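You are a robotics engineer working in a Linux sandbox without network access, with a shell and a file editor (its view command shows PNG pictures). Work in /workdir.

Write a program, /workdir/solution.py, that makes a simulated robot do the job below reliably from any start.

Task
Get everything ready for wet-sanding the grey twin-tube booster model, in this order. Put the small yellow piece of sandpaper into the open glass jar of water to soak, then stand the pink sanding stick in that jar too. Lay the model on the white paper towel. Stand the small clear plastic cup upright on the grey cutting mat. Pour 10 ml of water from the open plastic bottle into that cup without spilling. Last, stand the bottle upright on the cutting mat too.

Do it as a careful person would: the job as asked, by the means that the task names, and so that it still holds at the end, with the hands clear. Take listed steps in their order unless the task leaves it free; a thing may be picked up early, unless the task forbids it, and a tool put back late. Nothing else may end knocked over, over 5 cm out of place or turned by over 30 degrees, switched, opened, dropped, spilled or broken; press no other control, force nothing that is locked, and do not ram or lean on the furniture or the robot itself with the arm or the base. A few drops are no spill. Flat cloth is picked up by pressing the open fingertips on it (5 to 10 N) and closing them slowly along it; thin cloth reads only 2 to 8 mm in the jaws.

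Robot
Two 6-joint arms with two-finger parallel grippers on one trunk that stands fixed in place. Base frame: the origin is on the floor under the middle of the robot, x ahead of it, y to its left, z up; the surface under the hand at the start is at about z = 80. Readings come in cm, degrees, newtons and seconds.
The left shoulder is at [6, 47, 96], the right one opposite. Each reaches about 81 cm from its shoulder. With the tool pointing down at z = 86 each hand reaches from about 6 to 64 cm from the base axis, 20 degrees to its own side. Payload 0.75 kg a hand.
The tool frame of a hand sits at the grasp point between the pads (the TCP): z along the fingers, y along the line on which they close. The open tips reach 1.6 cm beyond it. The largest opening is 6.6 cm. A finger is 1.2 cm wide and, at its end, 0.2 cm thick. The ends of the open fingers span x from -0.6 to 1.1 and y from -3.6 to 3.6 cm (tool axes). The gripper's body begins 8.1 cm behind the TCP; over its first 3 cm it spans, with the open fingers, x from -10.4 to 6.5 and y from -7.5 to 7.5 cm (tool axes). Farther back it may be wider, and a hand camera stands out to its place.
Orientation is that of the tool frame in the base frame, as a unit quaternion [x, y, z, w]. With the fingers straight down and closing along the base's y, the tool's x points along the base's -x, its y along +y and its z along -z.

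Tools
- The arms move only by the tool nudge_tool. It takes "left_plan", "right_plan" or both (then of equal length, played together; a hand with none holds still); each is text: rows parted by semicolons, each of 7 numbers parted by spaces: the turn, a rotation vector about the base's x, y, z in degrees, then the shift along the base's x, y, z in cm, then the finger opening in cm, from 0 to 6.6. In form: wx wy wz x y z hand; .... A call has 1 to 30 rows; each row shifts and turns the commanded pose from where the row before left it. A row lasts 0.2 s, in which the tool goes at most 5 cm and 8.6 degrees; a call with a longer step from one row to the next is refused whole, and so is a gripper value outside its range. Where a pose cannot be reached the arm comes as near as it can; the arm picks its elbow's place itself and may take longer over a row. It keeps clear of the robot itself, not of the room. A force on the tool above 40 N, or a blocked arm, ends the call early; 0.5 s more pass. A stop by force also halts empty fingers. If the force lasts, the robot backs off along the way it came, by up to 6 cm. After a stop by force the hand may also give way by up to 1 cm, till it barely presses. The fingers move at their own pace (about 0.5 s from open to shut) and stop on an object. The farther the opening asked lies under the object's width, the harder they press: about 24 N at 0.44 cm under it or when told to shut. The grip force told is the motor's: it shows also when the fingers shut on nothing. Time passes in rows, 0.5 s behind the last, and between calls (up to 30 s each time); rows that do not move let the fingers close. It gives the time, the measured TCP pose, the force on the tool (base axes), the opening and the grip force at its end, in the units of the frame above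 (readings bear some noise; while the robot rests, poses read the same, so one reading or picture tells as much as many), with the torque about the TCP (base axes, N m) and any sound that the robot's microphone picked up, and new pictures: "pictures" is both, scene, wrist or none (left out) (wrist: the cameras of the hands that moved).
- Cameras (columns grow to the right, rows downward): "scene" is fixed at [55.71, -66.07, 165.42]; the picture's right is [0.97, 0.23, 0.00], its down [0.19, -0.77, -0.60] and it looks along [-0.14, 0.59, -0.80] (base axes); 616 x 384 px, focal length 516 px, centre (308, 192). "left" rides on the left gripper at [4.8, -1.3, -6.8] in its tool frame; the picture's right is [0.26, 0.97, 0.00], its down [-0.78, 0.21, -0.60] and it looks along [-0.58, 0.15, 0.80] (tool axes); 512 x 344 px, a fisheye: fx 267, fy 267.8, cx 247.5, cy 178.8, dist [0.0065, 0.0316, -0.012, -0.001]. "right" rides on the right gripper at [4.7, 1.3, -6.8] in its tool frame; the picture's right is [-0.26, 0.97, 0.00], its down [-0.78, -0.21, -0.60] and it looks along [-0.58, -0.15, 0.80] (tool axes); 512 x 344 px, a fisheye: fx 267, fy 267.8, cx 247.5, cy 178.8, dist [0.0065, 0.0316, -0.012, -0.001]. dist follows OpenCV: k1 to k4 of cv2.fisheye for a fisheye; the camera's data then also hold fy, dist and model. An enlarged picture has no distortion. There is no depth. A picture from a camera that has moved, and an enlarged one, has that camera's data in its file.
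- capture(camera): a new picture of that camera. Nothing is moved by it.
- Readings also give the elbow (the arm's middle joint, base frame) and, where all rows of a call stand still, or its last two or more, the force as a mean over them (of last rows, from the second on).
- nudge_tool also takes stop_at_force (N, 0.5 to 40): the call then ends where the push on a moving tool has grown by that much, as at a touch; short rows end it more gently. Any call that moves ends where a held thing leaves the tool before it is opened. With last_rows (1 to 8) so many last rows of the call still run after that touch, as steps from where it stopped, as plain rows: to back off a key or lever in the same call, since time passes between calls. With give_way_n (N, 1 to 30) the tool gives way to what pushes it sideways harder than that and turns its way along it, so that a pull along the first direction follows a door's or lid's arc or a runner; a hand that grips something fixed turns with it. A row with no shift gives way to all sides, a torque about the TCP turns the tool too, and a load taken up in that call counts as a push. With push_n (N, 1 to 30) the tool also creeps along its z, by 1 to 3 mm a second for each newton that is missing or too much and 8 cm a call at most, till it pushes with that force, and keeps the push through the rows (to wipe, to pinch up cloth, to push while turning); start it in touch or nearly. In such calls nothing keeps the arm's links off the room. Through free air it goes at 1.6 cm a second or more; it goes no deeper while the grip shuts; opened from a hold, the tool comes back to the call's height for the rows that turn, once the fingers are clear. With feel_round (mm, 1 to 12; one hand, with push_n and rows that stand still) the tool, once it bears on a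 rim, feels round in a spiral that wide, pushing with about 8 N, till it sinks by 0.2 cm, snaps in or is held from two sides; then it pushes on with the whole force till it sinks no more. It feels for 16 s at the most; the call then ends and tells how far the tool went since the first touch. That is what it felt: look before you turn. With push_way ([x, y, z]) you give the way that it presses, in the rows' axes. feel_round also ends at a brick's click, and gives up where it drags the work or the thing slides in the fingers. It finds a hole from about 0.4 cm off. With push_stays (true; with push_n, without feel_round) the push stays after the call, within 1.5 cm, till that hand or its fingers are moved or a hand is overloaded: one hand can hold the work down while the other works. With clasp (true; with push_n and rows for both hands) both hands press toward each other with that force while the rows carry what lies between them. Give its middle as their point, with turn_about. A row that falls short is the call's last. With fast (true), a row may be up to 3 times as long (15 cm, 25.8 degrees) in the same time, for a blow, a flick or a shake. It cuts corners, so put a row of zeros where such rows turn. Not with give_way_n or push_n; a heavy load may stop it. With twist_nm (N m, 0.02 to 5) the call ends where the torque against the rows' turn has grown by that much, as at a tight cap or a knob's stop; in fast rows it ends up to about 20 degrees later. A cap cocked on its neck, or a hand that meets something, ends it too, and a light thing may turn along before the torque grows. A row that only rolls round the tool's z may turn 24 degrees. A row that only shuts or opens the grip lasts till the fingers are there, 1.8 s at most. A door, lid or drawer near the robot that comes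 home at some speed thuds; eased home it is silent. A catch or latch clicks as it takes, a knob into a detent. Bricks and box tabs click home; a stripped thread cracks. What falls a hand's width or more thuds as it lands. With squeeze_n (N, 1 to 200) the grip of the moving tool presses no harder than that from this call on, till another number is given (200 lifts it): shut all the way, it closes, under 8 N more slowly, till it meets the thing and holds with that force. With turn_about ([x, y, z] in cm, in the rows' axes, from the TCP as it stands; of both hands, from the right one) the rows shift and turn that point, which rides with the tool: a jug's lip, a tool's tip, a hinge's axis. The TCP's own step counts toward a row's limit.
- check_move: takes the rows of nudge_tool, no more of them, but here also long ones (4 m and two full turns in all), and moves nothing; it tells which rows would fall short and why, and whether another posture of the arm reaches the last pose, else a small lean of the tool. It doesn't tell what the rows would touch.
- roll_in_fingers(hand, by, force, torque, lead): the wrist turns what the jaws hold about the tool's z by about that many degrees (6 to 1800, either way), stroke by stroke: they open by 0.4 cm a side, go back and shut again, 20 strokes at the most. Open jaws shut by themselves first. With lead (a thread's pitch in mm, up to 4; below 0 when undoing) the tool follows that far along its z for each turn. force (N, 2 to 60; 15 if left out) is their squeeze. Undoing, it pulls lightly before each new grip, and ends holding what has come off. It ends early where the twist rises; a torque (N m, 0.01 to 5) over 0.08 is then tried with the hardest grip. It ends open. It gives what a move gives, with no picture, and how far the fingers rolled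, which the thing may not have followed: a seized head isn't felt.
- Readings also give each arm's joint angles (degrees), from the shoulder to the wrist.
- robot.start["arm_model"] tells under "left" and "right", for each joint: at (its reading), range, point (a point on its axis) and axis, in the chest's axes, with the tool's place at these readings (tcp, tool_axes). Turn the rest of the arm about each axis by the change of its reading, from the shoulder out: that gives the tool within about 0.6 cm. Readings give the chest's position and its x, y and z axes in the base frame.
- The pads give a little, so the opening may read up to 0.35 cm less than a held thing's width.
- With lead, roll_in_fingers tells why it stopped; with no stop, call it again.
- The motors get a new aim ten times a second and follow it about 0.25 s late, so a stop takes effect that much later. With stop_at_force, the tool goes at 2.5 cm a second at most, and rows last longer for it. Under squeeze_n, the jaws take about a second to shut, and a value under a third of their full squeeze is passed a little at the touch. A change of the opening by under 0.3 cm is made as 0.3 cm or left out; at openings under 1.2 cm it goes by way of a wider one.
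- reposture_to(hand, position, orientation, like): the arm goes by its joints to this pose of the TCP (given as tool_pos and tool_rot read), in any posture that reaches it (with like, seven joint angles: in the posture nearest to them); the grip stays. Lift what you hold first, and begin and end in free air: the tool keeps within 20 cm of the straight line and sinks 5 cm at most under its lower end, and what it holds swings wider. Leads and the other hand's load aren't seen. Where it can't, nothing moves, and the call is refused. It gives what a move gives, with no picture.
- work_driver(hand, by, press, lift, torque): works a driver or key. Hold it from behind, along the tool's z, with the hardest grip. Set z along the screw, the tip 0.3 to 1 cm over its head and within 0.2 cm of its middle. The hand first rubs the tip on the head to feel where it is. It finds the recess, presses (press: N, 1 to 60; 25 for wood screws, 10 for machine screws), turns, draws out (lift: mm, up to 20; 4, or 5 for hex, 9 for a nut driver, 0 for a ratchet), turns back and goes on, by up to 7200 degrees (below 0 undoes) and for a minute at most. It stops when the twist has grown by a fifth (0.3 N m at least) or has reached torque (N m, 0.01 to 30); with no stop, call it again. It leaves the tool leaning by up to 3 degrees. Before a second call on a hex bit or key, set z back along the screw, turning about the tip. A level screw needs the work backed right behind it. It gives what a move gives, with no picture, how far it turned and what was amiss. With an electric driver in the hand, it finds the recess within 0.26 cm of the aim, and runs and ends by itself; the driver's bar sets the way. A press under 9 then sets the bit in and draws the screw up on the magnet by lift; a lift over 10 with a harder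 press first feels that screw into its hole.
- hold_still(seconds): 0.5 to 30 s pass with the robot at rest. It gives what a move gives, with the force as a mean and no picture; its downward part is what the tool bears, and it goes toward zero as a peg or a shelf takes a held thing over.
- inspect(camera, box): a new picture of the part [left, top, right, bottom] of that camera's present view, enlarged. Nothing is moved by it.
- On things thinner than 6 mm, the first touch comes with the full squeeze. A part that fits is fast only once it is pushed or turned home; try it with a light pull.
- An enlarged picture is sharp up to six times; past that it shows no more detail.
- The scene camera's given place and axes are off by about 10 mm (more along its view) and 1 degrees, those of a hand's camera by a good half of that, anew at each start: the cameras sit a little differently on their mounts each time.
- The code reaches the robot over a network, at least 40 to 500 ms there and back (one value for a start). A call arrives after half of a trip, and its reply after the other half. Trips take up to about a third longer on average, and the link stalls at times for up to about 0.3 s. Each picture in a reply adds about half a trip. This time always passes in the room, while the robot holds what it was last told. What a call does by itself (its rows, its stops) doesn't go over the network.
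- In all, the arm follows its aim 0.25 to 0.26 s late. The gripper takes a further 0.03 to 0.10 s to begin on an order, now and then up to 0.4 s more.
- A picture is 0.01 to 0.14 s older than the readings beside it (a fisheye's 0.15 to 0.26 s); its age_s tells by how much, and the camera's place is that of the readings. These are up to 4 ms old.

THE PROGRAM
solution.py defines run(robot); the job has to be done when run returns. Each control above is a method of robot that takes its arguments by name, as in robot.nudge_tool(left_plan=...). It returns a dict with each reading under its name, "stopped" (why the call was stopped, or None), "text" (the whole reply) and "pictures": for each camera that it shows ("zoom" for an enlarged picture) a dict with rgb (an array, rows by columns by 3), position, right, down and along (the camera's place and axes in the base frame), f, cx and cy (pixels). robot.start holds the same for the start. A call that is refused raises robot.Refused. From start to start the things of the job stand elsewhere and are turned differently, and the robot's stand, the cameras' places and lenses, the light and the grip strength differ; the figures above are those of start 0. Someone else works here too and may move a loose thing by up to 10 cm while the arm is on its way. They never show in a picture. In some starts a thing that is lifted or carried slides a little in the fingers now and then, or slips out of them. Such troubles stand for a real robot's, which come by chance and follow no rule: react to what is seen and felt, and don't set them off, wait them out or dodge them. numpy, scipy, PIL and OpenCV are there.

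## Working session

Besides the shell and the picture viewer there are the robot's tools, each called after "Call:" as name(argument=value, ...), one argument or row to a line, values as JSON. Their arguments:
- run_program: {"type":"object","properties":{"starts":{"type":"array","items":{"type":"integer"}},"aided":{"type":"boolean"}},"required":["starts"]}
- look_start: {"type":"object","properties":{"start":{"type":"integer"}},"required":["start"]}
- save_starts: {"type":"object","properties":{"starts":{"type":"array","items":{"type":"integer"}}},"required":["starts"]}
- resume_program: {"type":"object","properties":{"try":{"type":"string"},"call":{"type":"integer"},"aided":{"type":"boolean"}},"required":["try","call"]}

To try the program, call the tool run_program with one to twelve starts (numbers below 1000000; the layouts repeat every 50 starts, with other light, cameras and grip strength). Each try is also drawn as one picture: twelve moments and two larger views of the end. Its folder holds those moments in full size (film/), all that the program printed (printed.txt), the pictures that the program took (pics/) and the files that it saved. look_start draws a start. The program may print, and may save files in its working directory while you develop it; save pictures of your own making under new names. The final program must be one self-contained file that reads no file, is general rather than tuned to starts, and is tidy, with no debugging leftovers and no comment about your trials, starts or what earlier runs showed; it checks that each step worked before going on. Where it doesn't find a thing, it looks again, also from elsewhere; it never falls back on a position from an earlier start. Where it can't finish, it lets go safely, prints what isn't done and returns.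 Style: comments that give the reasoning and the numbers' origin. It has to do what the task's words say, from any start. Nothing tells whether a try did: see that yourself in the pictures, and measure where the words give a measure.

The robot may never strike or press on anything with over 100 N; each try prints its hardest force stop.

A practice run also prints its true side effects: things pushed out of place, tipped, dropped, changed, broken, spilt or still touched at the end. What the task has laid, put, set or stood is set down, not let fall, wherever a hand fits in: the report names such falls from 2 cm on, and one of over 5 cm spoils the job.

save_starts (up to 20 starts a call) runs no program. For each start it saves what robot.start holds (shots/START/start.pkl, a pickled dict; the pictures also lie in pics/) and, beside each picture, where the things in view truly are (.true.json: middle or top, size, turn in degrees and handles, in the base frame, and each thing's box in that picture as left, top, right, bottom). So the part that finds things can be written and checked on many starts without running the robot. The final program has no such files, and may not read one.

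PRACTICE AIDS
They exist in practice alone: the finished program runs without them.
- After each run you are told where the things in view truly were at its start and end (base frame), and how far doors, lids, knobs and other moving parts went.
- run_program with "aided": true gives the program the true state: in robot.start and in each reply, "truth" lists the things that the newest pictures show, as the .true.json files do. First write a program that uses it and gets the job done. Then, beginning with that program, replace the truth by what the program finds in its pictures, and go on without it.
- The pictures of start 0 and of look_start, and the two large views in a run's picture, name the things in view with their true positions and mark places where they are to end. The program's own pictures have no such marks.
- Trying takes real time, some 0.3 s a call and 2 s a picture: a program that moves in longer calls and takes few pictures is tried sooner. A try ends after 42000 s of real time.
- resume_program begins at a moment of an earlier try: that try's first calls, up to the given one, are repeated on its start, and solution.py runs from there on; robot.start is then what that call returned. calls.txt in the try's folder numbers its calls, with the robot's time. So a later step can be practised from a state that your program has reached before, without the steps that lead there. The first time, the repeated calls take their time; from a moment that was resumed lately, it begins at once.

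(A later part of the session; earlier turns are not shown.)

View /workdir/runs/061_start2006/film.png

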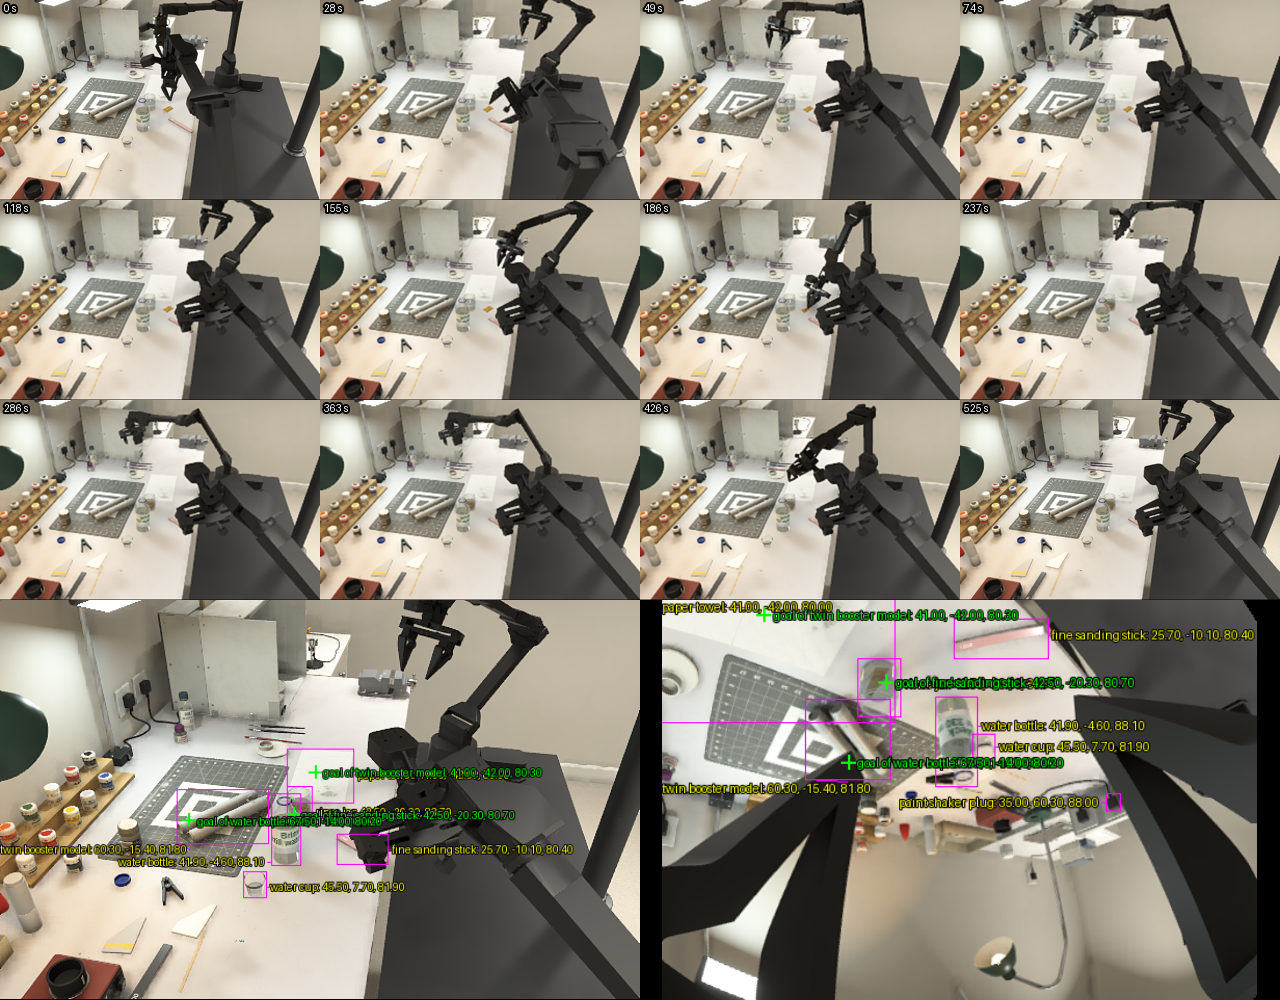

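```bash
cd /workdir; md5sum solution.py; wc -l solution.py; ls runs | tail -15; sed -n 1,400p src/h_look.py
```

```text
384f4511ff4be531b2225ced3da652cc  solution.py
2155 solution.py
056_start1017
057_start1004
058_start1017
059_start1004
060_start1017
061_start2003
061_start2006
061_start2011
061_start2012
061_start2018
061_start2024
061_start2026
061_start2030
061_start2035
061_start2038
# ---------------------------------------------------------------- looking

# The robot may stand anywhere along the bench, so in these three y counts from the mat's middle.
WORK_AREA = ((21, 76), (-41, 49))  # x from the robot's stand to the end of its reach; y as far as the work extends
TILES = list(itertools.product((34, 58), (-25, -2, 21, 39)))  # middles of overlapping close-ups that cover it
# Where the hands look down for what the scene camera does not show. The second sweep fills the first one's gaps.
SWEEPS = ([(44, 25), (38, -19), (36, 5), (58, 3)], [(30, 33), (56, 29), (28, 17), (28, -7), (48, -7), (56, -25)])
UNSEEN = Thing("things not yet seen", (200, 200, BOTTLE.height), pose=flat_pose(0, 0, TABLE))
DISPLACED = 12.0  # someone may move a thing by 10 cm


def around(thing, reach):
    return [(middle - reach, middle + reach) for middle in thing.pose.p[:2]]


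class Lookout:
    """Keeps bench.things in line with what the cameras show."""

    def __init__(self, bench):
        self.bench, self.things = bench, bench.things

    def floor(self, x, y):
        local = (np.stack(np.broadcast_arrays(x, y, MAT_TOP), -1) - self.bench.mat.p) @ self.bench.mat.R
        return np.where((np.abs(local[..., :2]) < MAT_HALF).all(-1), MAT_TOP, TABLE)

    def place(self, x, y, yaw):
        return flat_pose(x, y, self.floor(x, y), yaw)

    def views(self, point, radius):
        """Close-ups from where the cameras are. A hand camera's aim is good to 0.6 degrees, so only near ones count."""
        return self.bench.close_ups(point, radius,
                                    [SCENE] + [arm for arm in self.bench.arms if norm(arm.pose.p - point) < 35])

    def from_above(self, point, radius, slant=10):
        """A close-up by the nearest free hand's camera, which is brought over a point for it; none if it cannot be."""
        arm = min(self.bench.arms, key=lambda arm: (arm.held is not None, norm(point - arm.shoulder)))
        if not self.bench.other(arm).held:
            self.bench.park(self.bench.other(arm))
        wanted = point + np.vstack([circle(share * radius, 0, 8) for share in (0, 0.35, 0.7)])
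        posture = self.bench.viewpoint(arm, wanted, slant)
        if posture is None or self.bench.route(arm, arm.q, posture, HIGH - 3) is None:
            return []
        arm.opening = WIDE_OPEN
        self.bench.travel(arm, posture)
        arm.rest()
        return self.bench.close_ups(point, radius, [arm])

    def search(self, kind, views, area, ruled_out=()):
        """The thing where these views show it best in an area (x and y ranges), and the evidence for it."""
        gap = 0.7 if kind.size[0] > 20 else 0.5
        yaws = np.arange(-90, 90, 2 * gap * kind.turning) if kind.turning else np.zeros(1)
        yaws += azimuth(kind.pose.R[:, 0]) if kind.pose else 0  # its two ends look alike, so keep them as they were
        tried = combinations(*(np.arange(low, high, 2 * gap if kind.turning else gap) for low, high in area), yaws).T
        for point in ruled_out:
            tried = tried[norm(tried[:, :2] - point[:2]) > 3]
        # The water in one vessel must not be taken for another's.
        vessels = [thing for name, thing in self.things.items() if thing.profile and name != kind.name]
        views = [(view if kind.name == BOTTLE.name else without_blue(view)).without(vessels) for view in views]
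        best, sure = fit_outline(views, kind.outline, self.place, tried, (1, 1, kind.turning), (gap, 0.25, 0.12), 5)
        return kind.at(self.place(*best)), sure

    def refine(self, thing, views, gaps=(0.25, 0.12)):
        """The same within a centimetre of where it is taken to be."""
        start = (*thing.pose.p[:2], azimuth(thing.pose.R[:, 0]))
        best, sure = fit_outline(views, thing.outline, self.place, start, (1, 1, thing.turning), gaps)
        return thing.at(self.place(*best)), sure

    def track(self, kind, views, trim=True):
        """Follow a thing that was moved, or else trim its place; whether these views show it is returned."""
        thing = self.things[kind.name]
        views = [view for view in views if thing.sight(view)[2] < -0.3]  # a grazing look does not tell the distance
        stayed, for_stayed = self.refine(thing, views)
        moved, for_moved = self.search(thing, views, around(thing, DISPLACED))
        note("track", name=kind.name, views=views, thing=thing, stayed=(stayed, for_stayed), moved=(moved, for_moved))
        if for_moved > 1.2 * max(thing.sure, for_stayed):
            print(f"the {kind.name} is {norm(moved.pose.p - thing.pose.p):.1f} cm from where it was taken to be")
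            self.things[kind.name] = moved
            return True
        if for_stayed > 0.85 * thing.sure:
            self.things[kind.name] = stayed if trim else thing
            return True
        # Half hidden or in glare it shows less, but still more than any other place does.
        return for_stayed > max(0.55 * thing.sure, 0.9 * for_moved)

    def glance(self, point, kind=None, arm=None):
        """Look round a point from where the cameras are, for the tall things and for this one.

        The camera of the arm that is to handle it moves with the fingers, so it has the last word, except on
        the distance along its line of sight.
        """
        views = self.views(point, 17)
        for tall in (BOTTLE, JAR):
            if tall.name in self.things and tall is not kind:
                self.track(tall, views, trim=False)
        seen = kind is not None and self.track(kind, views)
        if kind and arm:
            thing = self.things[kind.name]
            own = self.bench.close_ups(thing.middle, norm(thing.size) / 2 + 1.5, [arm])
            close, for_close = self.refine(thing, own, (0.25, 0.12, 0.07))
            note("own", name=kind.name, views=own, thing=thing, stayed=(close, for_close))
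            if for_close > 0.85 * thing.sure:
                sight = thing.sight(own[0])
                self.things[kind.name] = close.at(close.pose.shifted(
                    (thing.pose.p - close.pose.p) @ sight * at_height(sight, 0)))
                return True
        return seen

    def discover(self, kind, views, area):
        """Whether these views show a thing. The likeliest places get a closer look, unless one is beyond doubt."""
        ruled_out = []
        for _ in range(3):
            found, sure = self.search(kind, views, area, ruled_out)
            note("survey", name=kind.name, views=views, moved=(found, sure))
            if sure < 0.6 * kind.sure:
                break
            if sure < 1.3 * kind.sure:
                closer = self.from_above(found.middle, norm(kind.size) / 2 + 3)
                found, sure = self.search(found, views + closer, around(found, 5))
                note("closer", name=kind.name, views=closer, moved=(found, sure))
            if sure > 1.2 * kind.sure:
                self.things[kind.name] = found
                return True
            ruled_out.append(found.pose.p)
        return False

    def survey(self, kinds):
        """Find things anywhere in reach. Meanwhile the hands stay above the tallest."""
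        self.bench.park_both()
        self.things[UNSEEN.name] = UNSEEN
        along = np.array([0, self.bench.mat.p[1]])
        area = WORK_AREA + along[:, None]
        views = self.bench.close_ups(at_height(area.mean(1), TABLE), 45, [SCENE])
        for tile in TILES:
            views += self.bench.close_ups(at_height(tile + along, TABLE + 3), 18, [SCENE])
        try:
            for sweep in ([], *SWEEPS):
                for spot in sweep:
                    views += self.from_above(at_height(spot + along, TABLE + 3), 17)
                kinds = [kind for kind in kinds if not self.discover(kind, views, area)]
                if not kinds:
                    return
        finally:
            del self.things[UNSEEN.name]
        raise Trouble("not to be seen: " + ", ".join(kind.name for kind in kinds))

    def find(self, kind):
        """Look for a thing from above where it was last, from the side, and failing that everywhere."""
        thing, views = self.things[kind.name], []
        for slant in (10, 35):
            views += self.from_above(thing.middle, 17, slant) + self.bench.close_ups(thing.middle, 17, [SCENE])
            if self.track(kind, views):
                return
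        self.survey([thing])

    def confirm(self, kind):
        self.bench.park_both()
        if not self.glance(self.things[kind.name].middle, kind):
            self.find(kind)

    def gauge(self, arm):
        """See how the held thing sits now: it may slide along its length and swing between the pads.

        The bottle's ring does not tell a swing about the pads from a slip along the fingers. A swing about its
        foot lies halfway between the two. The stick's sides fit many poses about as well, so its hold is only
        given up for one that fits far better.
        """
        held, tool = arm.held, arm.pose
        length, pivot = held.pose.R[:, np.argmax(held.size)], held.pose.p * bool(held.profile)

        def shifted(slide, swing):
            return Pose(pivot, spin(1, swing)) @ held.pose.shifted(np.multiply.outer(slide, length) - pivot)

        views = self.views((tool @ held.pose).place(held.outline[0].points).mean(0), 9 if held.profile else 13)
        fit = partial(fit_outline, views, held.outline, lambda *numbers: tool @ shifted(*numbers), steps=(1, 5))
        stayed, for_stayed = fit((0, 0), gaps=(0.12, 0.12))
        moved, for_moved = fit(combinations(np.arange(-7, 7.1, 0.5), np.arange(-28, 29, 2)).T,
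                               gaps=(0.4, 0.25, 0.12), peaks=2)
        note("gauge", name=held.name, views=views, thing=held.at(tool @ held.pose), best=moved, near=stayed,
             stayed=(held.at(tool @ shifted(*stayed)), for_stayed), moved=(held.at(tool @ shifted(*moved)), for_moved))
        if for_moved > max(held.sure, 1.2 * for_stayed):
            print(f"the {held.name} has moved in the fingers")
            arm.held = held.at(shifted(*moved))
        elif held.profile and for_stayed > held.sure:
            arm.held = held.at(shifted(*stayed))

    def paper_in_jar(self):
        """Where the paper shows in the jar, from the jar's foot (None if it does not), and whether it has sunk."""
        for slant in (0, 20):
            for view in self.from_above(self.things[JAR.name].middle, 7, slant):
                self.track(JAR, [view] + self.bench.close_ups(self.things[JAR.name].middle, 17, [SCENE]))
                jar = self.things[JAR.name]
                spots, sunk = paper_in_water(view, jar)
                note("paper", views=[view], thing=jar, spots=spots, sunk=sunk)
                if len(spots) > 50:  # two square centimetres: about what it shows when it stands on edge
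                    return spots - jar.pose.p, sunk
        return None, False

    def stick_in_jar(self):
        """The stick as it leans on the jar's rim; None if it is not seen so. Only a look from above can tell.

        Let go, its foot slips to the far wall, about 4 cm across, and rides up that by as much as 2 cm. It then
        leans by 30 to 40 degrees.
        """
        jar = self.things[JAR.name]

        def place(toward, lean, across):
            lean = np.clip(lean, 24, 42)
            inside, axes = np.clip(across, 3.3, 4.2) / np.sin(np.radians(lean)), spin(2, toward) @ spin(1, 90 + lean)
            rim = Pose(jar.pose.p + 2.35 * heading(toward) + jar.height * UP, axes)
            return rim @ flat_pose(inside - STICK.size[0] / 2, 0, -STICK.height)

        for slant in (10, 25):
            middle = jar.pose.p + jar.height * UP
            views = self.from_above(middle, 11, slant) + self.bench.close_ups(middle, 11, [SCENE])
            tried = combinations(range(0, 360, 6), range(30, 43, 4), (3.5, 4)).T
            best, sure = fit_outline(views, STICK.outline, place, tried, (9, 4, 0.5), (0.4, 0.25, 0.12), 2)
            note("stick", views=views, moved=(STICK.at(place(*best[:, None])[0]), sure), best=best)
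            if sure > 0.9 * STICK.sure:
                return STICK.at(place(*best))
        return None
```

```bash
cd /workdir; cat src/j_job.py; cat runs/061_start2006/printed.txt; cat runs/061_start2006/calls.txt | cut -c1-160 | sed -n 1,160p
```

```text
# ---------------------------------------------------------------- the job

NEAR = 5.5  # from this far before a grasp the fingertips are still clear of even the bottle


class Job:
    def __init__(self, robot):
        self.bench = Bench(robot)
        self.things = self.bench.things
        self.lookout, self.planner = Lookout(self.bench), Planner(self.bench)
        self.pour = Pour(self.lookout, self.planner)
        self.grasps = self.origin = None  # of the thing that was last picked up
        self.plan = None                  # the arm and the tool pose of the last grasp that was set out for
        self.cup_spot = np.zeros(3)       # where the cup was stood, in reach of both arms

    def changed(self, planned):
        """Whether anything has turned out to be elsewhere than a plan took it to be."""
        return any(self.things[name].strayed(thing) > 1.5 for name, thing in planned.items())

    # -- picking up

    def approach(self, arm, kind, hold, trusting):
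        """Bring the hand near its grasp in stages, looking again at each. False if a new plan is needed."""
        planned = dict(self.things)
        for back, height in ((LOOK_BACK, HIGH - 3), (LOOK_BACK, 0), (NEAR, 0)):
            pose = self.bench.raised(arm, (self.things[kind.name].pose @ hold).backed(back), height)
            if back == NEAR:
                arm.line(pose, 0.6)
            else:
                self.bench.travel(arm, pose, height)
            arm.rest()
            seen = self.lookout.glance(self.things[kind.name].middle, kind, arm)
            lost = not (seen or trusting or height)
            if lost or self.changed(planned):
                arm.line(arm.pose.backed(LOOK_BACK - back), 0.6)
                if lost:
                    self.lookout.find(kind)
                return False
        return True

    def close_on(self, arm, thing, hold):
        pose = thing.pose @ hold
        arm.line(pose.backed(2.5), 0.4)
        arm.settle(pose.backed(2.5))
        arm.line(pose, 0.3, free=False)
        note("at", name=thing.name, miss=arm.pose.p - pose.p, thing=thing)
        if norm(arm.pose.p - pose.p) > 0.9:
            arm.line(pose.backed(NEAR), 0.4, free=False)
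            raise Trouble(f"the fingers were held up on their way round the {thing.name}")
        if thing.name != PAPER.name:
            arm.grip(0, 6, squeeze_n=self.grasps.squeeze)
            return
        # Flat stuff comes up if the fingertips press on it while they close slowly.
        for opening in (2.6, 2.3, 2.0, 1.6, 1.2, 0):
            try:
                arm.grip(opening, 2, push_n=5, push_way=[0, 0, -1])
            except Trouble:
                pass  # as the paper folds the grip slackens, which the robot takes for a loss; the width will tell

    def holds(self, arm):
        return self.grasps.width[0] < arm.width < self.grasps.width[1]

    def take(self, kind, grasps, goal, relay=True):
        """Pick a thing up so that it can be brought to goal(arm, hold, posture); the arm is returned."""
        trusting = False
        for _ in range(2 * TRIES):
            thing = self.things[kind.name]
            worth, arm, hold = self.planner.choose(thing, grasps, goal)
            if relay and worth < TIGHT and kind.name not in (PAPER.name, STICK.name):
                aside, relay = self.planner.relay_goal(thing, grasps, goal), False
                if self.planner.choose(thing, grasps, aside)[0] > worth + 0.2:
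                    self.set_down(self.take(kind, grasps, aside, False), aside)
                    continue
            if arm is None:
                raise Trouble(f"no hand can get at the {kind.name}")
            self.plan = arm, thing.pose @ hold
            self.bench.park(self.bench.other(arm))
            arm.opening = grasps.opening
            if self.approach(arm, kind, hold, trusting):
                break
            trusting = self.things[kind.name].strayed(thing) < 1.5
        else:
            raise Trouble(f"the {kind.name} does not stay where it is seen")
        self.grasps, self.origin = grasps, self.things[kind.name]
        self.close_on(arm, self.origin, hold)
        if kind is PAPER:  # it slides along with the pressing fingertips, and its sides hang below them
            arm.held = FOLDED_PAPER.at(hold.inverse() @ flat_pose(0, 0, -0.45))
        else:
            arm.held = self.origin.at(arm.pose.inverse() @ self.origin.pose)
        del self.things[kind.name]
        note("width", name=kind.name, width=arm.width, side=arm.side)
        if self.holds(arm):
            arm.line((self.origin.pose @ hold).shifted(LIFT * UP), 0.4, free=kind is not PAPER)
            if kind is PAPER:
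                arm.take_stock()  # the pressing has shifted the commanded pose by an unknown amount
        self.check_hold(arm)
        return arm

    def check_hold(self, arm):
        arm.rest()
        note("width", name=arm.held.name, width=arm.width, side=arm.side)
        if not self.holds(arm):
            raise Trouble(f"the {arm.held.name} is not in the fingers, which read {arm.width:.2f} cm")
        note("held", name=arm.held.name, thing=arm.load, tool=arm.pose)
        if arm.held.name in (STICK.name, BOTTLE.name):
            self.lookout.gauge(arm)

    # -- putting down

    def carry(self, arm, goal, before, target=None):
        """Bring the held thing to before(its pose at the goal), till a look there changes nothing.

        Its pose at the goal is returned. That goes with the target, if there is one.
        """
        trusting = target is not JAR  # the hand often hides the towel, and a miss there does no harm
        for _ in range(TRIES):
            planned, held = dict(self.things), arm.held
            pose, worth = goal(arm, arm.hold, arm.q)
            if worth < IMPOSSIBLE:
                raise Blocked(f"the {held.name} cannot be brought to its place as it is held")
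            self.bench.travel(arm, before(pose) @ arm.hold, lowest=0, pace=0.7,
                              upright=held.name not in (PAPER.name, STICK.name))
            self.check_hold(arm)
            seen = self.lookout.glance(self.things[target.name].middle if target else pose.p, target, arm)
            if not (seen or trusting):
                # Get out of the way, and let the other cameras look.
                self.bench.travel(arm, self.origin.pose.shifted(LIFT * UP) @ arm.hold, lowest=0, pace=0.7)
                self.lookout.find(target)
                self.bench.park(self.bench.other(arm))
                trusting = not self.changed(planned)
            elif not self.changed(planned) and arm.held.strayed(held) < 1.5:
                return self.things[target.name].pose @ planned[target.name].pose.inverse() @ pose if target else pose
        raise Trouble(f"the place for the {arm.held.name} keeps changing")

    def let_go(self, arm, opening):
        thing, arm.held = arm.load, None
        arm.grip(opening, 4)
        self.things[thing.name] = thing
        arm.line(arm.pose.backed(BACK_OFF), 0.5, free=False)

    def set_down(self, arm, goal, target=None):
        pose = self.carry(arm, goal, lambda pose: pose.shifted(LIFT * UP), target)
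        arm.line(pose.shifted(2 * UP) @ arm.hold, 0.4)
        arm.line(pose.shifted(-0.2 * UP) @ arm.hold, 0.2, free=False)
        name = arm.held.name
        note("down", name=name, miss=arm.load.pose.p - pose.p)
        self.let_go(arm, self.grasps.opening)
        self.things[name] = self.things[name].at(pose)

    def put_in_jar(self, arm, goal, opening):
        def over_mouth(pose):
            """From here a straight line to the pose takes the lower end through the middle of the mouth."""
            length, _, height = arm.held.size
            end = pose.p + pose.R @ [-np.sign(pose.R[2, 0]) * length / 2, 0, height / 2]
            to_mouth = self.things[JAR.name].pose.p + JAR.height * UP - end
            return pose.shifted(to_mouth * (1 + 2.0 / to_mouth[2]))

        for _ in range(TRIES):
            pose = self.carry(arm, goal, over_mouth, JAR)
            held, above, inside = arm.held, over_mouth(pose) @ arm.hold, pose @ arm.hold
            arm.settle(above, 0.15)
            note("over", name=arm.held.name, thing=arm.load, tool=arm.pose, jar=self.things[JAR.name], goal=pose)
            arm.line(inside, 0.3, free=False)
            note("in", name=arm.held.name, miss=arm.pose.p - inside.p)
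            if held.name == STICK.name:  # if its foot has met the rim, it has slid up between the fingers
                arm.rest()
                self.lookout.gauge(arm)
            if arm.pose.p[2] - inside.p[2] < 0.8 and arm.held.strayed(held) < 2.5:
                self.let_go(arm, opening)
                return
            arm.line(above, 0.3, free=False)
            if held.name == STICK.name:  # only a fresh grasp makes sure how it sits
                break
        raise Trouble(f"the {arm.held.name} is held up on its way into the jar")

    def put_back(self, arm):
        """Set the held thing down where it was taken from, or failing that right where it is."""
        try:
            self.set_down(arm, lambda *_: (self.origin.pose, 1))
        except Trouble:
            if arm.held:
                load = arm.load
                drop = load.points[:, 2].min() - self.lookout.floor(*load.pose.p[:2])
                arm.line(arm.pose.shifted(-drop * UP), 0.2, free=False)
                self.let_go(arm, self.grasps.opening)

    def recover(self):
        """Leave both hands empty and parked."""
        for arm in sorted(self.bench.arms, key=lambda arm: arm.held is not None):
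            if arm.held:
                arm.rest()
                if self.holds(arm):
                    self.put_back(arm)
                else:
                    below = arm.load.pose.p
                    self.let_go(arm, self.grasps.opening)
                    self.things[self.origin.name] = self.origin.at(Pose(at_height(below, TABLE), self.origin.pose.R))
            arm.take_stock()
            self.bench.park(arm)

    # -- the steps, each followed by its check

    def soak_paper(self):
        arm = self.take(PAPER, paper_grasps(), self.planner.paper_goal)
        self.planner.vacant.append(self.origin.pose.p)
        self.put_in_jar(arm, self.planner.paper_goal, 1.2)

    def paper_soaks(self):
        spots, sunk = self.lookout.paper_in_jar()
        if spots is None:
            return False
        if not sunk:
            print("the sandpaper is in the jar, but not all of it is under water")
        self.planner.paper_spots, self.planner.paper_sunk = spots, sunk
        del self.things[PAPER.name]
        return True

    def stand_stick(self):
        arm = self.take(STICK, stick_grasps(), self.planner.stick_goal)
        self.planner.vacant.append(self.origin.pose.p)
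        self.put_in_jar(arm, self.planner.stick_goal, self.grasps.opening)

    def stick_stands(self):
        stick = self.lookout.stick_in_jar()
        if stick:
            self.things[STICK.name] = stick
        return stick is not None

    def lay_model(self):
        self.set_down(self.take(MODEL, model_grasps(), self.planner.model_goal), self.planner.model_goal, TOWEL)

    def model_lies(self):
        self.lookout.confirm(MODEL)
        self.lookout.glance(self.things[TOWEL.name].middle, TOWEL)
        return beyond_towel(self.things[MODEL.name], self.things[TOWEL.name].pose.inverse()) < 0.5

    def stand_cup(self):
        goal = self.planner.cup_goal()
        arm = self.take(CUP, cup_grasps(), goal)
        self.planner.vacant.append(self.origin.pose.p)
        self.set_down(arm, goal)
        self.cup_spot = self.things[CUP.name].pose.p

    def on_mat(self, kind):
        self.lookout.confirm(kind)
        on_mat = self.bench.mat.inverse().place(self.things[kind.name].points)
        return (np.abs(on_mat[:, :2]) < MAT_HALF + 0.3).all()

    def pour_and_stand_bottle(self):
        pours = self.pour.lacking
        if pours and not (self.on_mat(CUP) and norm(self.things[CUP.name].pose.p - self.cup_spot) < 3):
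            self.attempt(CUP, self.stand_cup, partial(self.on_mat, CUP))
        arm = self.take(BOTTLE, bottle_grasps(), self.planner.pour_and_stand if pours else self.planner.bottle_goal)
        if pours:
            self.fill_cup(arm)
        self.set_down(arm, self.planner.bottle_goal)

    def fill_cup(self, arm):
        for _ in range(TRIES):
            if arm.hold.p[2] > LABEL_TOP:
                raise Trouble("the bottle has slid too far down in the fingers")
            planned, held = dict(self.things), arm.held
            self.pour.take_places(arm)
            self.check_hold(arm)
            if not self.lookout.glance(self.things[CUP.name].middle, CUP, self.pour.watcher):
                raise Trouble("the cup is not to be seen where it was")
            if not self.changed(planned) and arm.held.strayed(held) < 1.5:
                break
        else:
            raise Trouble("the place for pouring keeps changing")
        self.pour.run()
        self.bench.park(self.pour.watcher)

    def attempt(self, kind, step, done):
        """Do a step till its check holds, tidying up and looking for the thing anew after each mishap."""
        for _ in range(TRIES):
            try:
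                step()
            except Trouble as trouble:
                print(f"trying again, as {trouble}")
                if isinstance(trouble, Blocked) and self.plan:
                    self.planner.dead_ends.append(self.plan)
                self.recover()
            if done():
                return
            self.lookout.find(kind)
        raise Trouble(f"{TRIES} tries with the {kind.name} failed")

    def steps(self):
        """For each step: the thing, how it is done, and its check."""
        return [(PAPER, self.soak_paper, self.paper_soaks),
                (STICK, self.stand_stick, self.stick_stands),
                (MODEL, self.lay_model, self.model_lies),
                (CUP, self.stand_cup, partial(self.on_mat, CUP)),
                (BOTTLE, self.pour_and_stand_bottle, lambda: self.on_mat(BOTTLE) and not self.pour.lacking)]

    def work(self, left):
        """Do the steps that are left, striking each off. What stands loose is checked once more at the end."""
        for step in self.steps()[-len(left):]:
            self.attempt(*step)
            print("done:", left.pop(0))
        left.append("the last check")
        for kind, step, done in self.steps()[2:]:
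            if not done():
                self.attempt(kind, step, done)
        left.clear()


def run(robot):
    left = ["sandpaper into the jar", "sanding stick into the jar", "model onto the towel", "cup onto the mat",
            "10 ml into the cup, bottle onto the mat"]
    job = None
    try:
        job = Job(robot)
        job.bench.calibrate()
        job.lookout.survey([BOTTLE, JAR, CUP, MODEL, STICK, PAPER, TOWEL])
        job.work(left)
    except (Trouble, robot.Refused) as trouble:
        print(f"giving up, as {trouble}\nnot done: " + "; ".join(left))
    try:
        if job:
            job.recover()
    except (Trouble, robot.Refused) as trouble:
        print(f"the hands could not be cleared, as {trouble}")
done: sandpaper into the jar
trying again, as the sanding stick is not in the fingers, which read 0.42 cm
the sanding stick is 1.0 cm from where it was taken to be
trying again, as the sanding stick is not in the fingers, which read 0.42 cm
trying again, as the sanding stick is not in the fingers, which read 0.42 cm
trying again, as the sanding stick is not in the fingers, which read 0.42 cm
giving up, as 4 tries with the sanding stick failed
not done: sanding stick into the jar; model onto the towel; cup onto the mat; 10 ml into the cup, bottle onto the mat
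1 1.9 s reposture_to
2 5.7 s nudge_tool
3 6.8 s reposture_to
4 10.0 s nudge_tool
5 13.9 s nudge_tool
6 14.9 s nudge_tool
7 17.8 s nudge_tool
8 18.8 s nudge_tool
9 21.0 s nudge_tool
10 22.0 s nudge_tool
11 28.5 s nudge_tool
12 29.5 s nudge_tool
13 33.5 s nudge_tool
14 34.5 s nudge_tool
15 38.8 s nudge_tool
16 39.8 s nudge_tool
17 44.0 s nudge_tool
18 48.7 s nudge_tool
19 49.7 s nudge_tool
20 52.6 s nudge_tool
21 53.6 s nudge_tool
22 55.8 s nudge_tool
23 56.8 s nudge_tool
24 62.8 s nudge_tool
25 63.7 s nudge_tool
26 67.2 s nudge_tool
27 68.2 s nudge_tool
28 72.5 s nudge_tool
29 73.5 s nudge_tool
30 77.9 s nudge_tool
31 78.9 s capture
32 79.4 s inspect
33 79.8 s inspect
34 80.3 s inspect
35 80.7 s inspect
36 81.1 s inspect
37 81.5 s inspect
38 81.9 s inspect
39 82.3 s inspect
40 82.7 s inspect
41 83.2 s inspect
42 83.5 s inspect
43 101.0 s nudge_tool
44 102.0 s nudge_tool
45 102.2 s inspect
46 118.2 s nudge_tool
47 124.1 s nudge_tool
48 125.1 s nudge_tool
49 125.4 s inspect
50 130.3 s nudge_tool
51 134.8 s nudge_tool
52 135.8 s nudge_tool
53 136.1 s inspect
54 139.8 s nudge_tool
55 140.8 s nudge_tool
56 141.1 s inspect
57 144.8 s nudge_tool
58 145.7 s nudge_tool
59 146.0 s inspect
60 154.8 s nudge_tool
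61 155.7 s nudge_tool
62 156.0 s inspect
63 159.5 s nudge_tool
64 160.4 s nudge_tool
65 160.7 s inspect
66 161.2 s inspect
67 162.2 s inspect
68 165.8 s nudge_tool
69 166.7 s nudge_tool
70 167.0 s inspect
71 167.4 s inspect
72 168.3 s inspect
73 171.4 s nudge_tool
74 174.2 s nudge_tool
75 175.4 s nudge_tool
76 177.0 s nudge_tool
77 178.4 s nudge_tool
78 180.0 s nudge_tool
79 181.6 s nudge_tool
80 186.0 s nudge_tool
81 191.0 s nudge_tool
82 192.1 s reposture_to
83 193.1 s nudge_tool
84 200.6 s nudge_tool
85 207.3 s nudge_tool
86 208.4 s nudge_tool
87 208.7 s inspect
88 209.1 s inspect
89 209.8 s inspect
90 211.0 s nudge_tool
91 212.0 s nudge_tool
92 213.0 s nudge_tool
93 214.1 s nudge_tool
94 215.1 s nudge_tool
95 218.1 s nudge_tool
96 219.9 s nudge_tool
97 222.1 s nudge_tool
98 224.8 s nudge_tool
99 225.8 s nudge_tool
100 226.1 s inspect
101 226.6 s inspect
102 231.4 s nudge_tool
103 235.6 s nudge_tool
104 236.6 s nudge_tool
105 236.8 s inspect
106 237.2 s inspect
107 238.1 s inspect
108 240.1 s nudge_tool
109 241.1 s nudge_tool
110 241.4 s inspect
111 241.8 s inspect
112 242.6 s inspect
113 244.4 s nudge_tool
114 245.4 s nudge_tool
115 245.7 s inspect
116 246.1 s inspect
117 247.2 s inspect
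118 248.9 s nudge_tool
119 250.5 s nudge_tool
120 253.7 s nudge_tool
121 254.7 s nudge_tool
122 255.7 s reposture_to
123 256.6 s nudge_tool
124 258.4 s nudge_tool
125 260.6 s nudge_tool
126 261.6 s reposture_to
127 266.8 s nudge_tool
128 273.0 s nudge_tool
129 274.0 s nudge_tool
130 274.2 s inspect
131 274.6 s inspect
132 277.5 s nudge_tool
133 278.5 s nudge_tool
134 278.8 s inspect
135 279.2 s inspect
136 285.8 s nudge_tool
137 286.8 s nudge_tool
138 287.1 s inspect
139 287.5 s inspect
140 293.7 s nudge_tool
141 299.1 s nudge_tool
142 304.5 s nudge_tool
143 305.5 s nudge_tool
144 305.8 s inspect
145 306.2 s inspect
146 307.1 s inspect
147 309.2 s nudge_tool
148 310.2 s nudge_tool
149 310.4 s inspect
150 310.9 s inspect
151 311.8 s inspect
152 313.5 s nudge_tool
153 314.5 s nudge_tool
154 314.8 s inspect
155 315.2 s inspect
156 316.1 s inspect
157 317.9 s nudge_tool
158 318.9 s nudge_tool
159 320.0 s nudge_tool
160 321.8 s nudge_tool
```

```bash
cd /workdir; cat src/e_things.py; cat src/d_sight.py
```

```text
# ---------------------------------------------------------------- the things

@dataclass
class Thing:
    """A box, or a round thing with that profile (heights, radii). Its frame is at the middle of its foot."""
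    name: str
    size: tuple
    profile: tuple = None
    outline: list = None
    sure: float = 0.45  # the evidence for its outline from which on it counts as seen
    pose: Pose = None

    def at(self, pose):
        return replace(self, pose=pose)

    @property
    def height(self):
        return self.size[2]

    @property
    def middle(self):
        return self.pose.p + self.pose.R[:, 2] * self.height / 2

    def sight(self, view):
        """The direction in which a camera sees its outline."""
        return unit(self.pose.place(self.outline[0].points).mean(0) - view.pose.p)

    @property
    def turning(self):
        """The turn that moves its outline by about a centimetre; 0 if it is round."""
        return 0 if self.profile else np.degrees(2.4 / self.size[0])

    def distance(self, points):
        half = np.array(self.size) / 2
        local = np.abs((points - self.middle) @ self.pose.R)
        beyond = (np.stack([norm(local[..., :2]), local[..., 2]], -1) - half[1:]) if self.profile else local - half
        return norm(np.maximum(beyond, 0)) + np.minimum(beyond.max(-1), 0)

    @property
    def points(self):
        """Points all over it, in the frame that its pose is given in."""
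        length, width, height = self.size
        if self.profile:
            heights = np.linspace(0, height, int(height / 2) + 2)
            local = np.vstack([np.zeros(3)] + [circle(np.interp(z, *self.profile), z, 10) for z in heights])
        else:
            local = box_points([(-length / 2, length / 2), (-width / 2, width / 2), (0, height)])
        return self.pose.place(local)

    def strayed(self, other):
        """How far its farthest point lies from where the other sighting has it."""
        return norm(self.points - other.points).max()


# All sizes were measured on the things themselves. The colour changes that count as clear are about a third
# of those that they show against the bench.
JAR_FLOOR = 0.45    # thickness
JAR_WATER = 3.9
TUBE_RADIUS = 1.5
TUBE_OFFSET = 2.22  # from the model's middle line to either tube's axis
TUBE_HEIGHT = 1.6   # of the axes; one end rests on its wider skirt
RING = np.array([0, 0, 15.2])  # middle of the blue ring that the cap left on the bottle's neck
LIP = np.array([1.3, 0, 16.3])  # where water leaves a bottle that is tilted toward its x
LABEL_TOP = 9.8
CUP_INSIDE = ((0, 3.8), (1.44, 2.15))  # heights and inner radii


def cup_outline(level):
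    """Of the water in the cup the far edge shows best. The wall shows as a dark line, inside the rim at the sides
    and under it in front. Against the mat the rim itself is a light line.
    """
    front = np.arange(-120, 121, 10)
    return water_outline(np.interp(level, *CUP_INSIDE), level, angles=range(80, 281, 10)) + [
        ring_edge(2.12, np.interp(np.abs(front), (25, 80), (3.15, 3.77)), -LIGHT / 0.12, "line", (1.6, 0.5), 0.2,
                  angles=front),
        ring_edge(2.32, 3.8, LIGHT / 0.12, "line", (0, 2.2), 0.12)]


PAPER = Thing("sandpaper", (4.8, 3.3, 0.5), None, box_outline(4.8, 3.3, 0.15, YELLOW / 0.35), 0.55)
FOLDED_PAPER = Thing(PAPER.name, (4.8, 2.4, 1.0), None, box_outline(4.8, 1.9, 0.4, YELLOW / 0.35), 0.4)
STICK = Thing("sanding stick", (14.0, 1.9, 0.8), None, box_outline(14.0, 1.75, 0.4, PINK / 0.1, thickness=0.8), 0.5)
# The towel is always a tenth lighter than the bench and a hundredth greener; most other edges are far stronger.
TOWEL = Thing("paper towel", (28.0, 15.5, 0.3), None, box_outline(28.0, 15.5, 0.1, LIGHT / 0.09, "faint")
              + box_outline(28.0, 15.5, 0.1, -PINK / 0.02, "faint"), 0.45)
# Seen somewhat from the side, as it always is, a tube looks a little wider than it is. The gap is in shadow.
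# On the towel the tubes hardly differ in lightness from their own shadow, but they are bluer.
MODEL = Thing("model", (22.2, 7.5, 3.3), None, [
    side_edges(9.5, TUBE_OFFSET + 1.04 * TUBE_RADIUS, TUBE_HEIGHT, 10, LIGHT / 0.12, "any", (0.4, 1)),
    side_edges(9.5, TUBE_OFFSET + 1.04 * TUBE_RADIUS, TUBE_HEIGHT, 10, -YELLOW / 0.02, weight=(1, 0.3)),
    side_edges(9.5, TUBE_OFFSET - 1.04 * TUBE_RADIUS, TUBE_HEIGHT, 10, -LIGHT / 0.25, weight=(0.7, 1.5)),
    side_edges(9.5, TUBE_OFFSET - 1.04 * TUBE_RADIUS, TUBE_HEIGHT, 10, YELLOW / 0.02, weight=(0.7, 0.3)),
    end_edges(TUBE_OFFSET, 11.1, TUBE_HEIGHT + 1.4, 2, LIGHT / 0.2, "any", (0.3, 0.6)),
    end_edges(TUBE_OFFSET, 11.1, TUBE_HEIGHT + 1.4, 2, -YELLOW / 0.02, weight=(0.4, 0.1))], 0.48)
JAR = Thing("jar", (6.0, 6.0, 7.4), ((0, 6.1, 6.6, 7.4), (3.0, 3.0, 2.75, 2.75)),
            water_outline(2.8, JAR_WATER) + [ring_edge(2.62, 7.35, TINT / 0.015, "line", 0.6, 0.3)], 0.5)
CUP = Thing("cup", (4.6, 4.6, 3.8), ((0, 3.8), (1.6, 2.3)), cup_outline(1.27), 0.45)  # it has some water in it already
BOTTLE = Thing("bottle", (6.2, 6.2, 16.3), ((0, 10.5, 14.5, 16.3), (3.1, 3.1, 1.4, 1.4)),
               [ring_edge(1.5, RING[2], -YELLOW / 0.25, "line", width=0.4)], 0.5)
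ARM_BASE = Thing("arm base", (20.0, 20.0, 20.0), ((0, 20), (10, 10)))
STAND = Thing("robot's stand", (60.0, 120.0, 3.4), pose=flat_pose(-10.7, 0, TABLE))  # it is higher than the bench


def paper_in_water(view, jar):
    """The points in the jar at which a picture from above shows sandpaper, and whether it has sunk.

    Dry it is about 1.0 yellower than the bench, under the blue-green water only 0.45. Its gritty side is 0.9
    darker than the bench, the water 0.3.
    """
    grid = jar.pose.p + 1.5 * UP + plane_grid(2.6, 2.6, 0.2)
    yellow, light = channel(view, YELLOW, 1.5), channel(view, LIGHT, 1.5)
    yellow = view.sample(yellow - np.median(yellow), grid)
    dark = view.sample(np.percentile(light, 80) - light, grid) * (view.sample(view.grey, grid) > FINGER_GREY)
    paper = ((yellow > 0.27) | (dark > 0.75)) & (jar.distance(grid) < -0.4)
    return grid[paper], (paper & (yellow > 0.68)).sum() < 0.3 * paper.sum()


def cup_content(view, cup):
    """The cup's level and its millilitres, from the far half of the water's edge, and how clear that is (0 to 1).

    What is blanked out of the picture is passed over, as long as a third of that edge is left.
    """
    levels = np.arange(0.6, 3.5, 0.02)
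    outward = heading(azimuth(cup.pose.p - view.pose.p) + np.arange(-70, 71, 4))
    edge = cup.pose.p + np.interp(levels, *CUP_INSIDE)[:, None, None] * outward + levels[:, None, None] * UP
    tint = channel(without_blue(view), TINT / 0.03, 0.05 * view.focal[0] / norm(cup.middle - view.pose.p))
    steps = view.sample(tint, edge - 0.09 * outward) - view.sample(tint, edge + 0.09 * outward)
    shown = np.isfinite(steps) & view.inside(view.pixel(edge), 12)
    score = np.where(shown, soften(steps), 0).sum(1) / np.maximum(shown.sum(1), len(outward) / 3)
    # The score's top is flat and grainy, so its middle is taken.
    weight = np.maximum(score - 0.7 * score.max(), 1e-9) * (np.abs(levels - levels[score.argmax()]) < 0.35)
    level = weight @ levels / weight.sum()
    bottom, top = np.interp([0, level], *CUP_INSIDE)
    return level, np.pi * level * (bottom ** 2 + bottom * top + top ** 2) / 3, score.max()


# ---------------------------------------------------------------- outlines in pictures

# Mixes of log red, green and blue. Their change across an edge depends neither on the light's colour nor
# on its strength.
LIGHT = np.array([1, 1, 1]) / 3
TINT = np.array([-1, 0.5, 0.5])  # water is blue-green, most of all at its edge
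YELLOW = np.array([1, 0, -1])
PINK = np.array([1, -2, 1])


def channel(view, colour, sigma):
    return blur(np.log(view.rgb + 8) @ colour.astype(np.float32), max(sigma, 0.6))


def soften(change):
    return change / np.sqrt(1 + change * change)


def without_blue(view):
    """The picture with all that is deep blue blanked out, as the bottle's ring and cap would pass for water."""
    blue = channel(view, -YELLOW, 0)
    return replace(view, rgb=np.where((blue > np.nanmedian(blue) + 0.6)[..., None], np.nan, view.rgb))


@dataclass
class Edge:
    """Points on an outline, their outward normals, and the colour change that counts as clear there.

    A "step" has more of the colour inside than outside, a "faint" one just that much more, a "line" of some
    width more than on both sides, and "any" is a step of either sign. Two weights are for the light bench and
    for the dark mat behind it. With a thickness, the face toward the camera is meant. An edge of a round thing
    is given as it looks from the thing's x.
    """
    points: np.ndarray
    normals: np.ndarray
    colour: np.ndarray
    style: str = "step"
    weight: tuple = 1.0
    width: float = 0.0
    thickness: float = 0.0
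    round: bool = False

    def agreement(self, view, poses, gap):
        """From -1 to 1 for each pose: how well the picture shows this edge, sampled that far (cm) to either side."""
        local = view.pose.inverse() @ poses
        if self.round:
            local = local @ flat_pose(0, 0, 0, azimuth(local.inverse().p))
        sight = local[len(poses.p) // 2].inverse().p - self.points
        points = self.points + np.outer(np.sign(sight[:, 2]), UP) * self.thickness / 2
        across, along = self.normals, np.cross(self.normals, UP)
        if self.style in ("line", "any"):  # these look the same from the side as from above
            across = unit(np.cross(along, sight))
        across, along = (gap + self.width / 2) * across, 2 * gap * along
        more = {"line": [0 * across], "any": [along - across, along + across]}
        stencil = [-across, across] + more.get(self.style, [])
        image = channel(view, self.colour, 0.6 * gap * view.focal[0] / np.median(norm(local.place(points[:1]))))
        answers = []
        for some in np.array_split(np.arange(len(poses.p)), 1 + len(poses.p) // 4000):
            pixels = np.clip(view.project(local[some].place(np.vstack(points + np.array(stencil)))), -9, 9999)
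            values = cv2.remap(image, pixels.astype(np.float32), None, cv2.INTER_LINEAR, borderValue=np.nan)
            answers.append(np.nan_to_num(self.answer(*np.split(values, len(stencil), 1))).mean(1))
        return np.concatenate(answers)

    def answer(self, inner, outer, *more):
        step = inner - outer
        if self.style == "faint":
            return step * np.exp((1 - step * step) / 2)
        if self.style == "line":
            return (soften(more[0] - inner) + soften(more[0] - outer)) / 2
        if self.style == "any":  # a true edge changes across and not along; texture does both
            return soften(np.abs(step + more[0] - more[1]) / 2 - np.abs(inner + outer - more[0] - more[1]) / 2)
        return soften(step)


def ring_edge(radius, z, *args, angles=range(0, 360, 12), **options):
    outward = heading(np.array(angles))
    return Edge(radius * outward + np.multiply.outer(z, UP), outward, *args, round=True, **options)


def side_edges(x, y, z, count, *args, **options):
    """The two edges at y and -y, each reaching from -x to x."""
    along, side = combinations(np.linspace(-x, x, count), (-1, 1))
    return Edge(np.c_[along, side * y, np.full(len(side), z)], np.outer(side, Y), *args, **options)


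def end_edges(*args, **options):
    edge = side_edges(*args, **options)
    return replace(edge, points=edge.points[:, [1, 0, 2]], normals=edge.normals[:, [1, 0, 2]])


def box_outline(length, width, z, *args, **options):
    return [side_edges(0.45 * length, width / 2, z, 10, *args, **options),
            end_edges(0.3 * width, length / 2, z, 4, *args, weight=0.6, **options)]


def water_outline(radius, z, **options):
    return [ring_edge(radius, z, TINT / 0.03, **options), ring_edge(radius, z, -LIGHT / 0.08, weight=0.6, **options)]


def evidence(views, outline, poses, gap):
    """How well the views show the outline at each pose. One view gives about 0 by chance and 1 at best.

    They add up as squares, so one clear view counts for more than several vague ones. Of the views from one
    place only the best counts.
    """
    scores, middles = {}, poses.place(outline[0].points.mean(0)[None])[:, 0]
    weights = np.array([np.broadcast_to(edge.weight, 2) for edge in outline])
    for view in views:
        best = scores.setdefault(tuple(view.pose.p.round(1)), np.zeros(len(middles)))
        shown = view.inside(view.pixel(middles), -40)
        if shown.any():
            parts = [edge.agreement(view, poses[shown], gap) for edge in outline]
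            best[shown] = np.maximum(best[shown], ((weights / weights.sum(0)).T @ parts).max(0))
    return np.sqrt(sum((score ** 2 for score in scores.values()), np.zeros(len(middles))))


def fit_outline(views, outline, place, tried, steps, gaps, peaks=1):
    """The numbers for which place(*numbers) fits the outline best, and the evidence there.

    From the best few of the tried numbers it climbs on ever finer grids. The steps are the changes of each
    number that move the outline by about a centimetre.
    """
    tried, steps, found = np.atleast_2d(np.array(tried, float)), np.array(steps, float), []
    pattern = combinations(*[(-2, -1, 0, 1, 2) if step else (0,) for step in steps]).T
    worth = evidence(views, outline, place(*tried.T), gaps[0])
    for _ in range(peaks):
        best = tried[worth.argmax()]
        worth[(np.abs(tried - best) <= 2 * steps).all(1)] = -1
        for gap in gaps:
            for _ in range(3):
                near = best + pattern * steps * 0.6 * gap
                scores = evidence(views, outline, place(*near.T), gap)
                k = (scores - 1e-4 * norm(pattern)).argmax()
                best = near[k]
                if np.abs(pattern[k]).max() < 2:
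                    break
        found.append((best, scores[k]))
    return max(found, key=lambda item: item[1])
```

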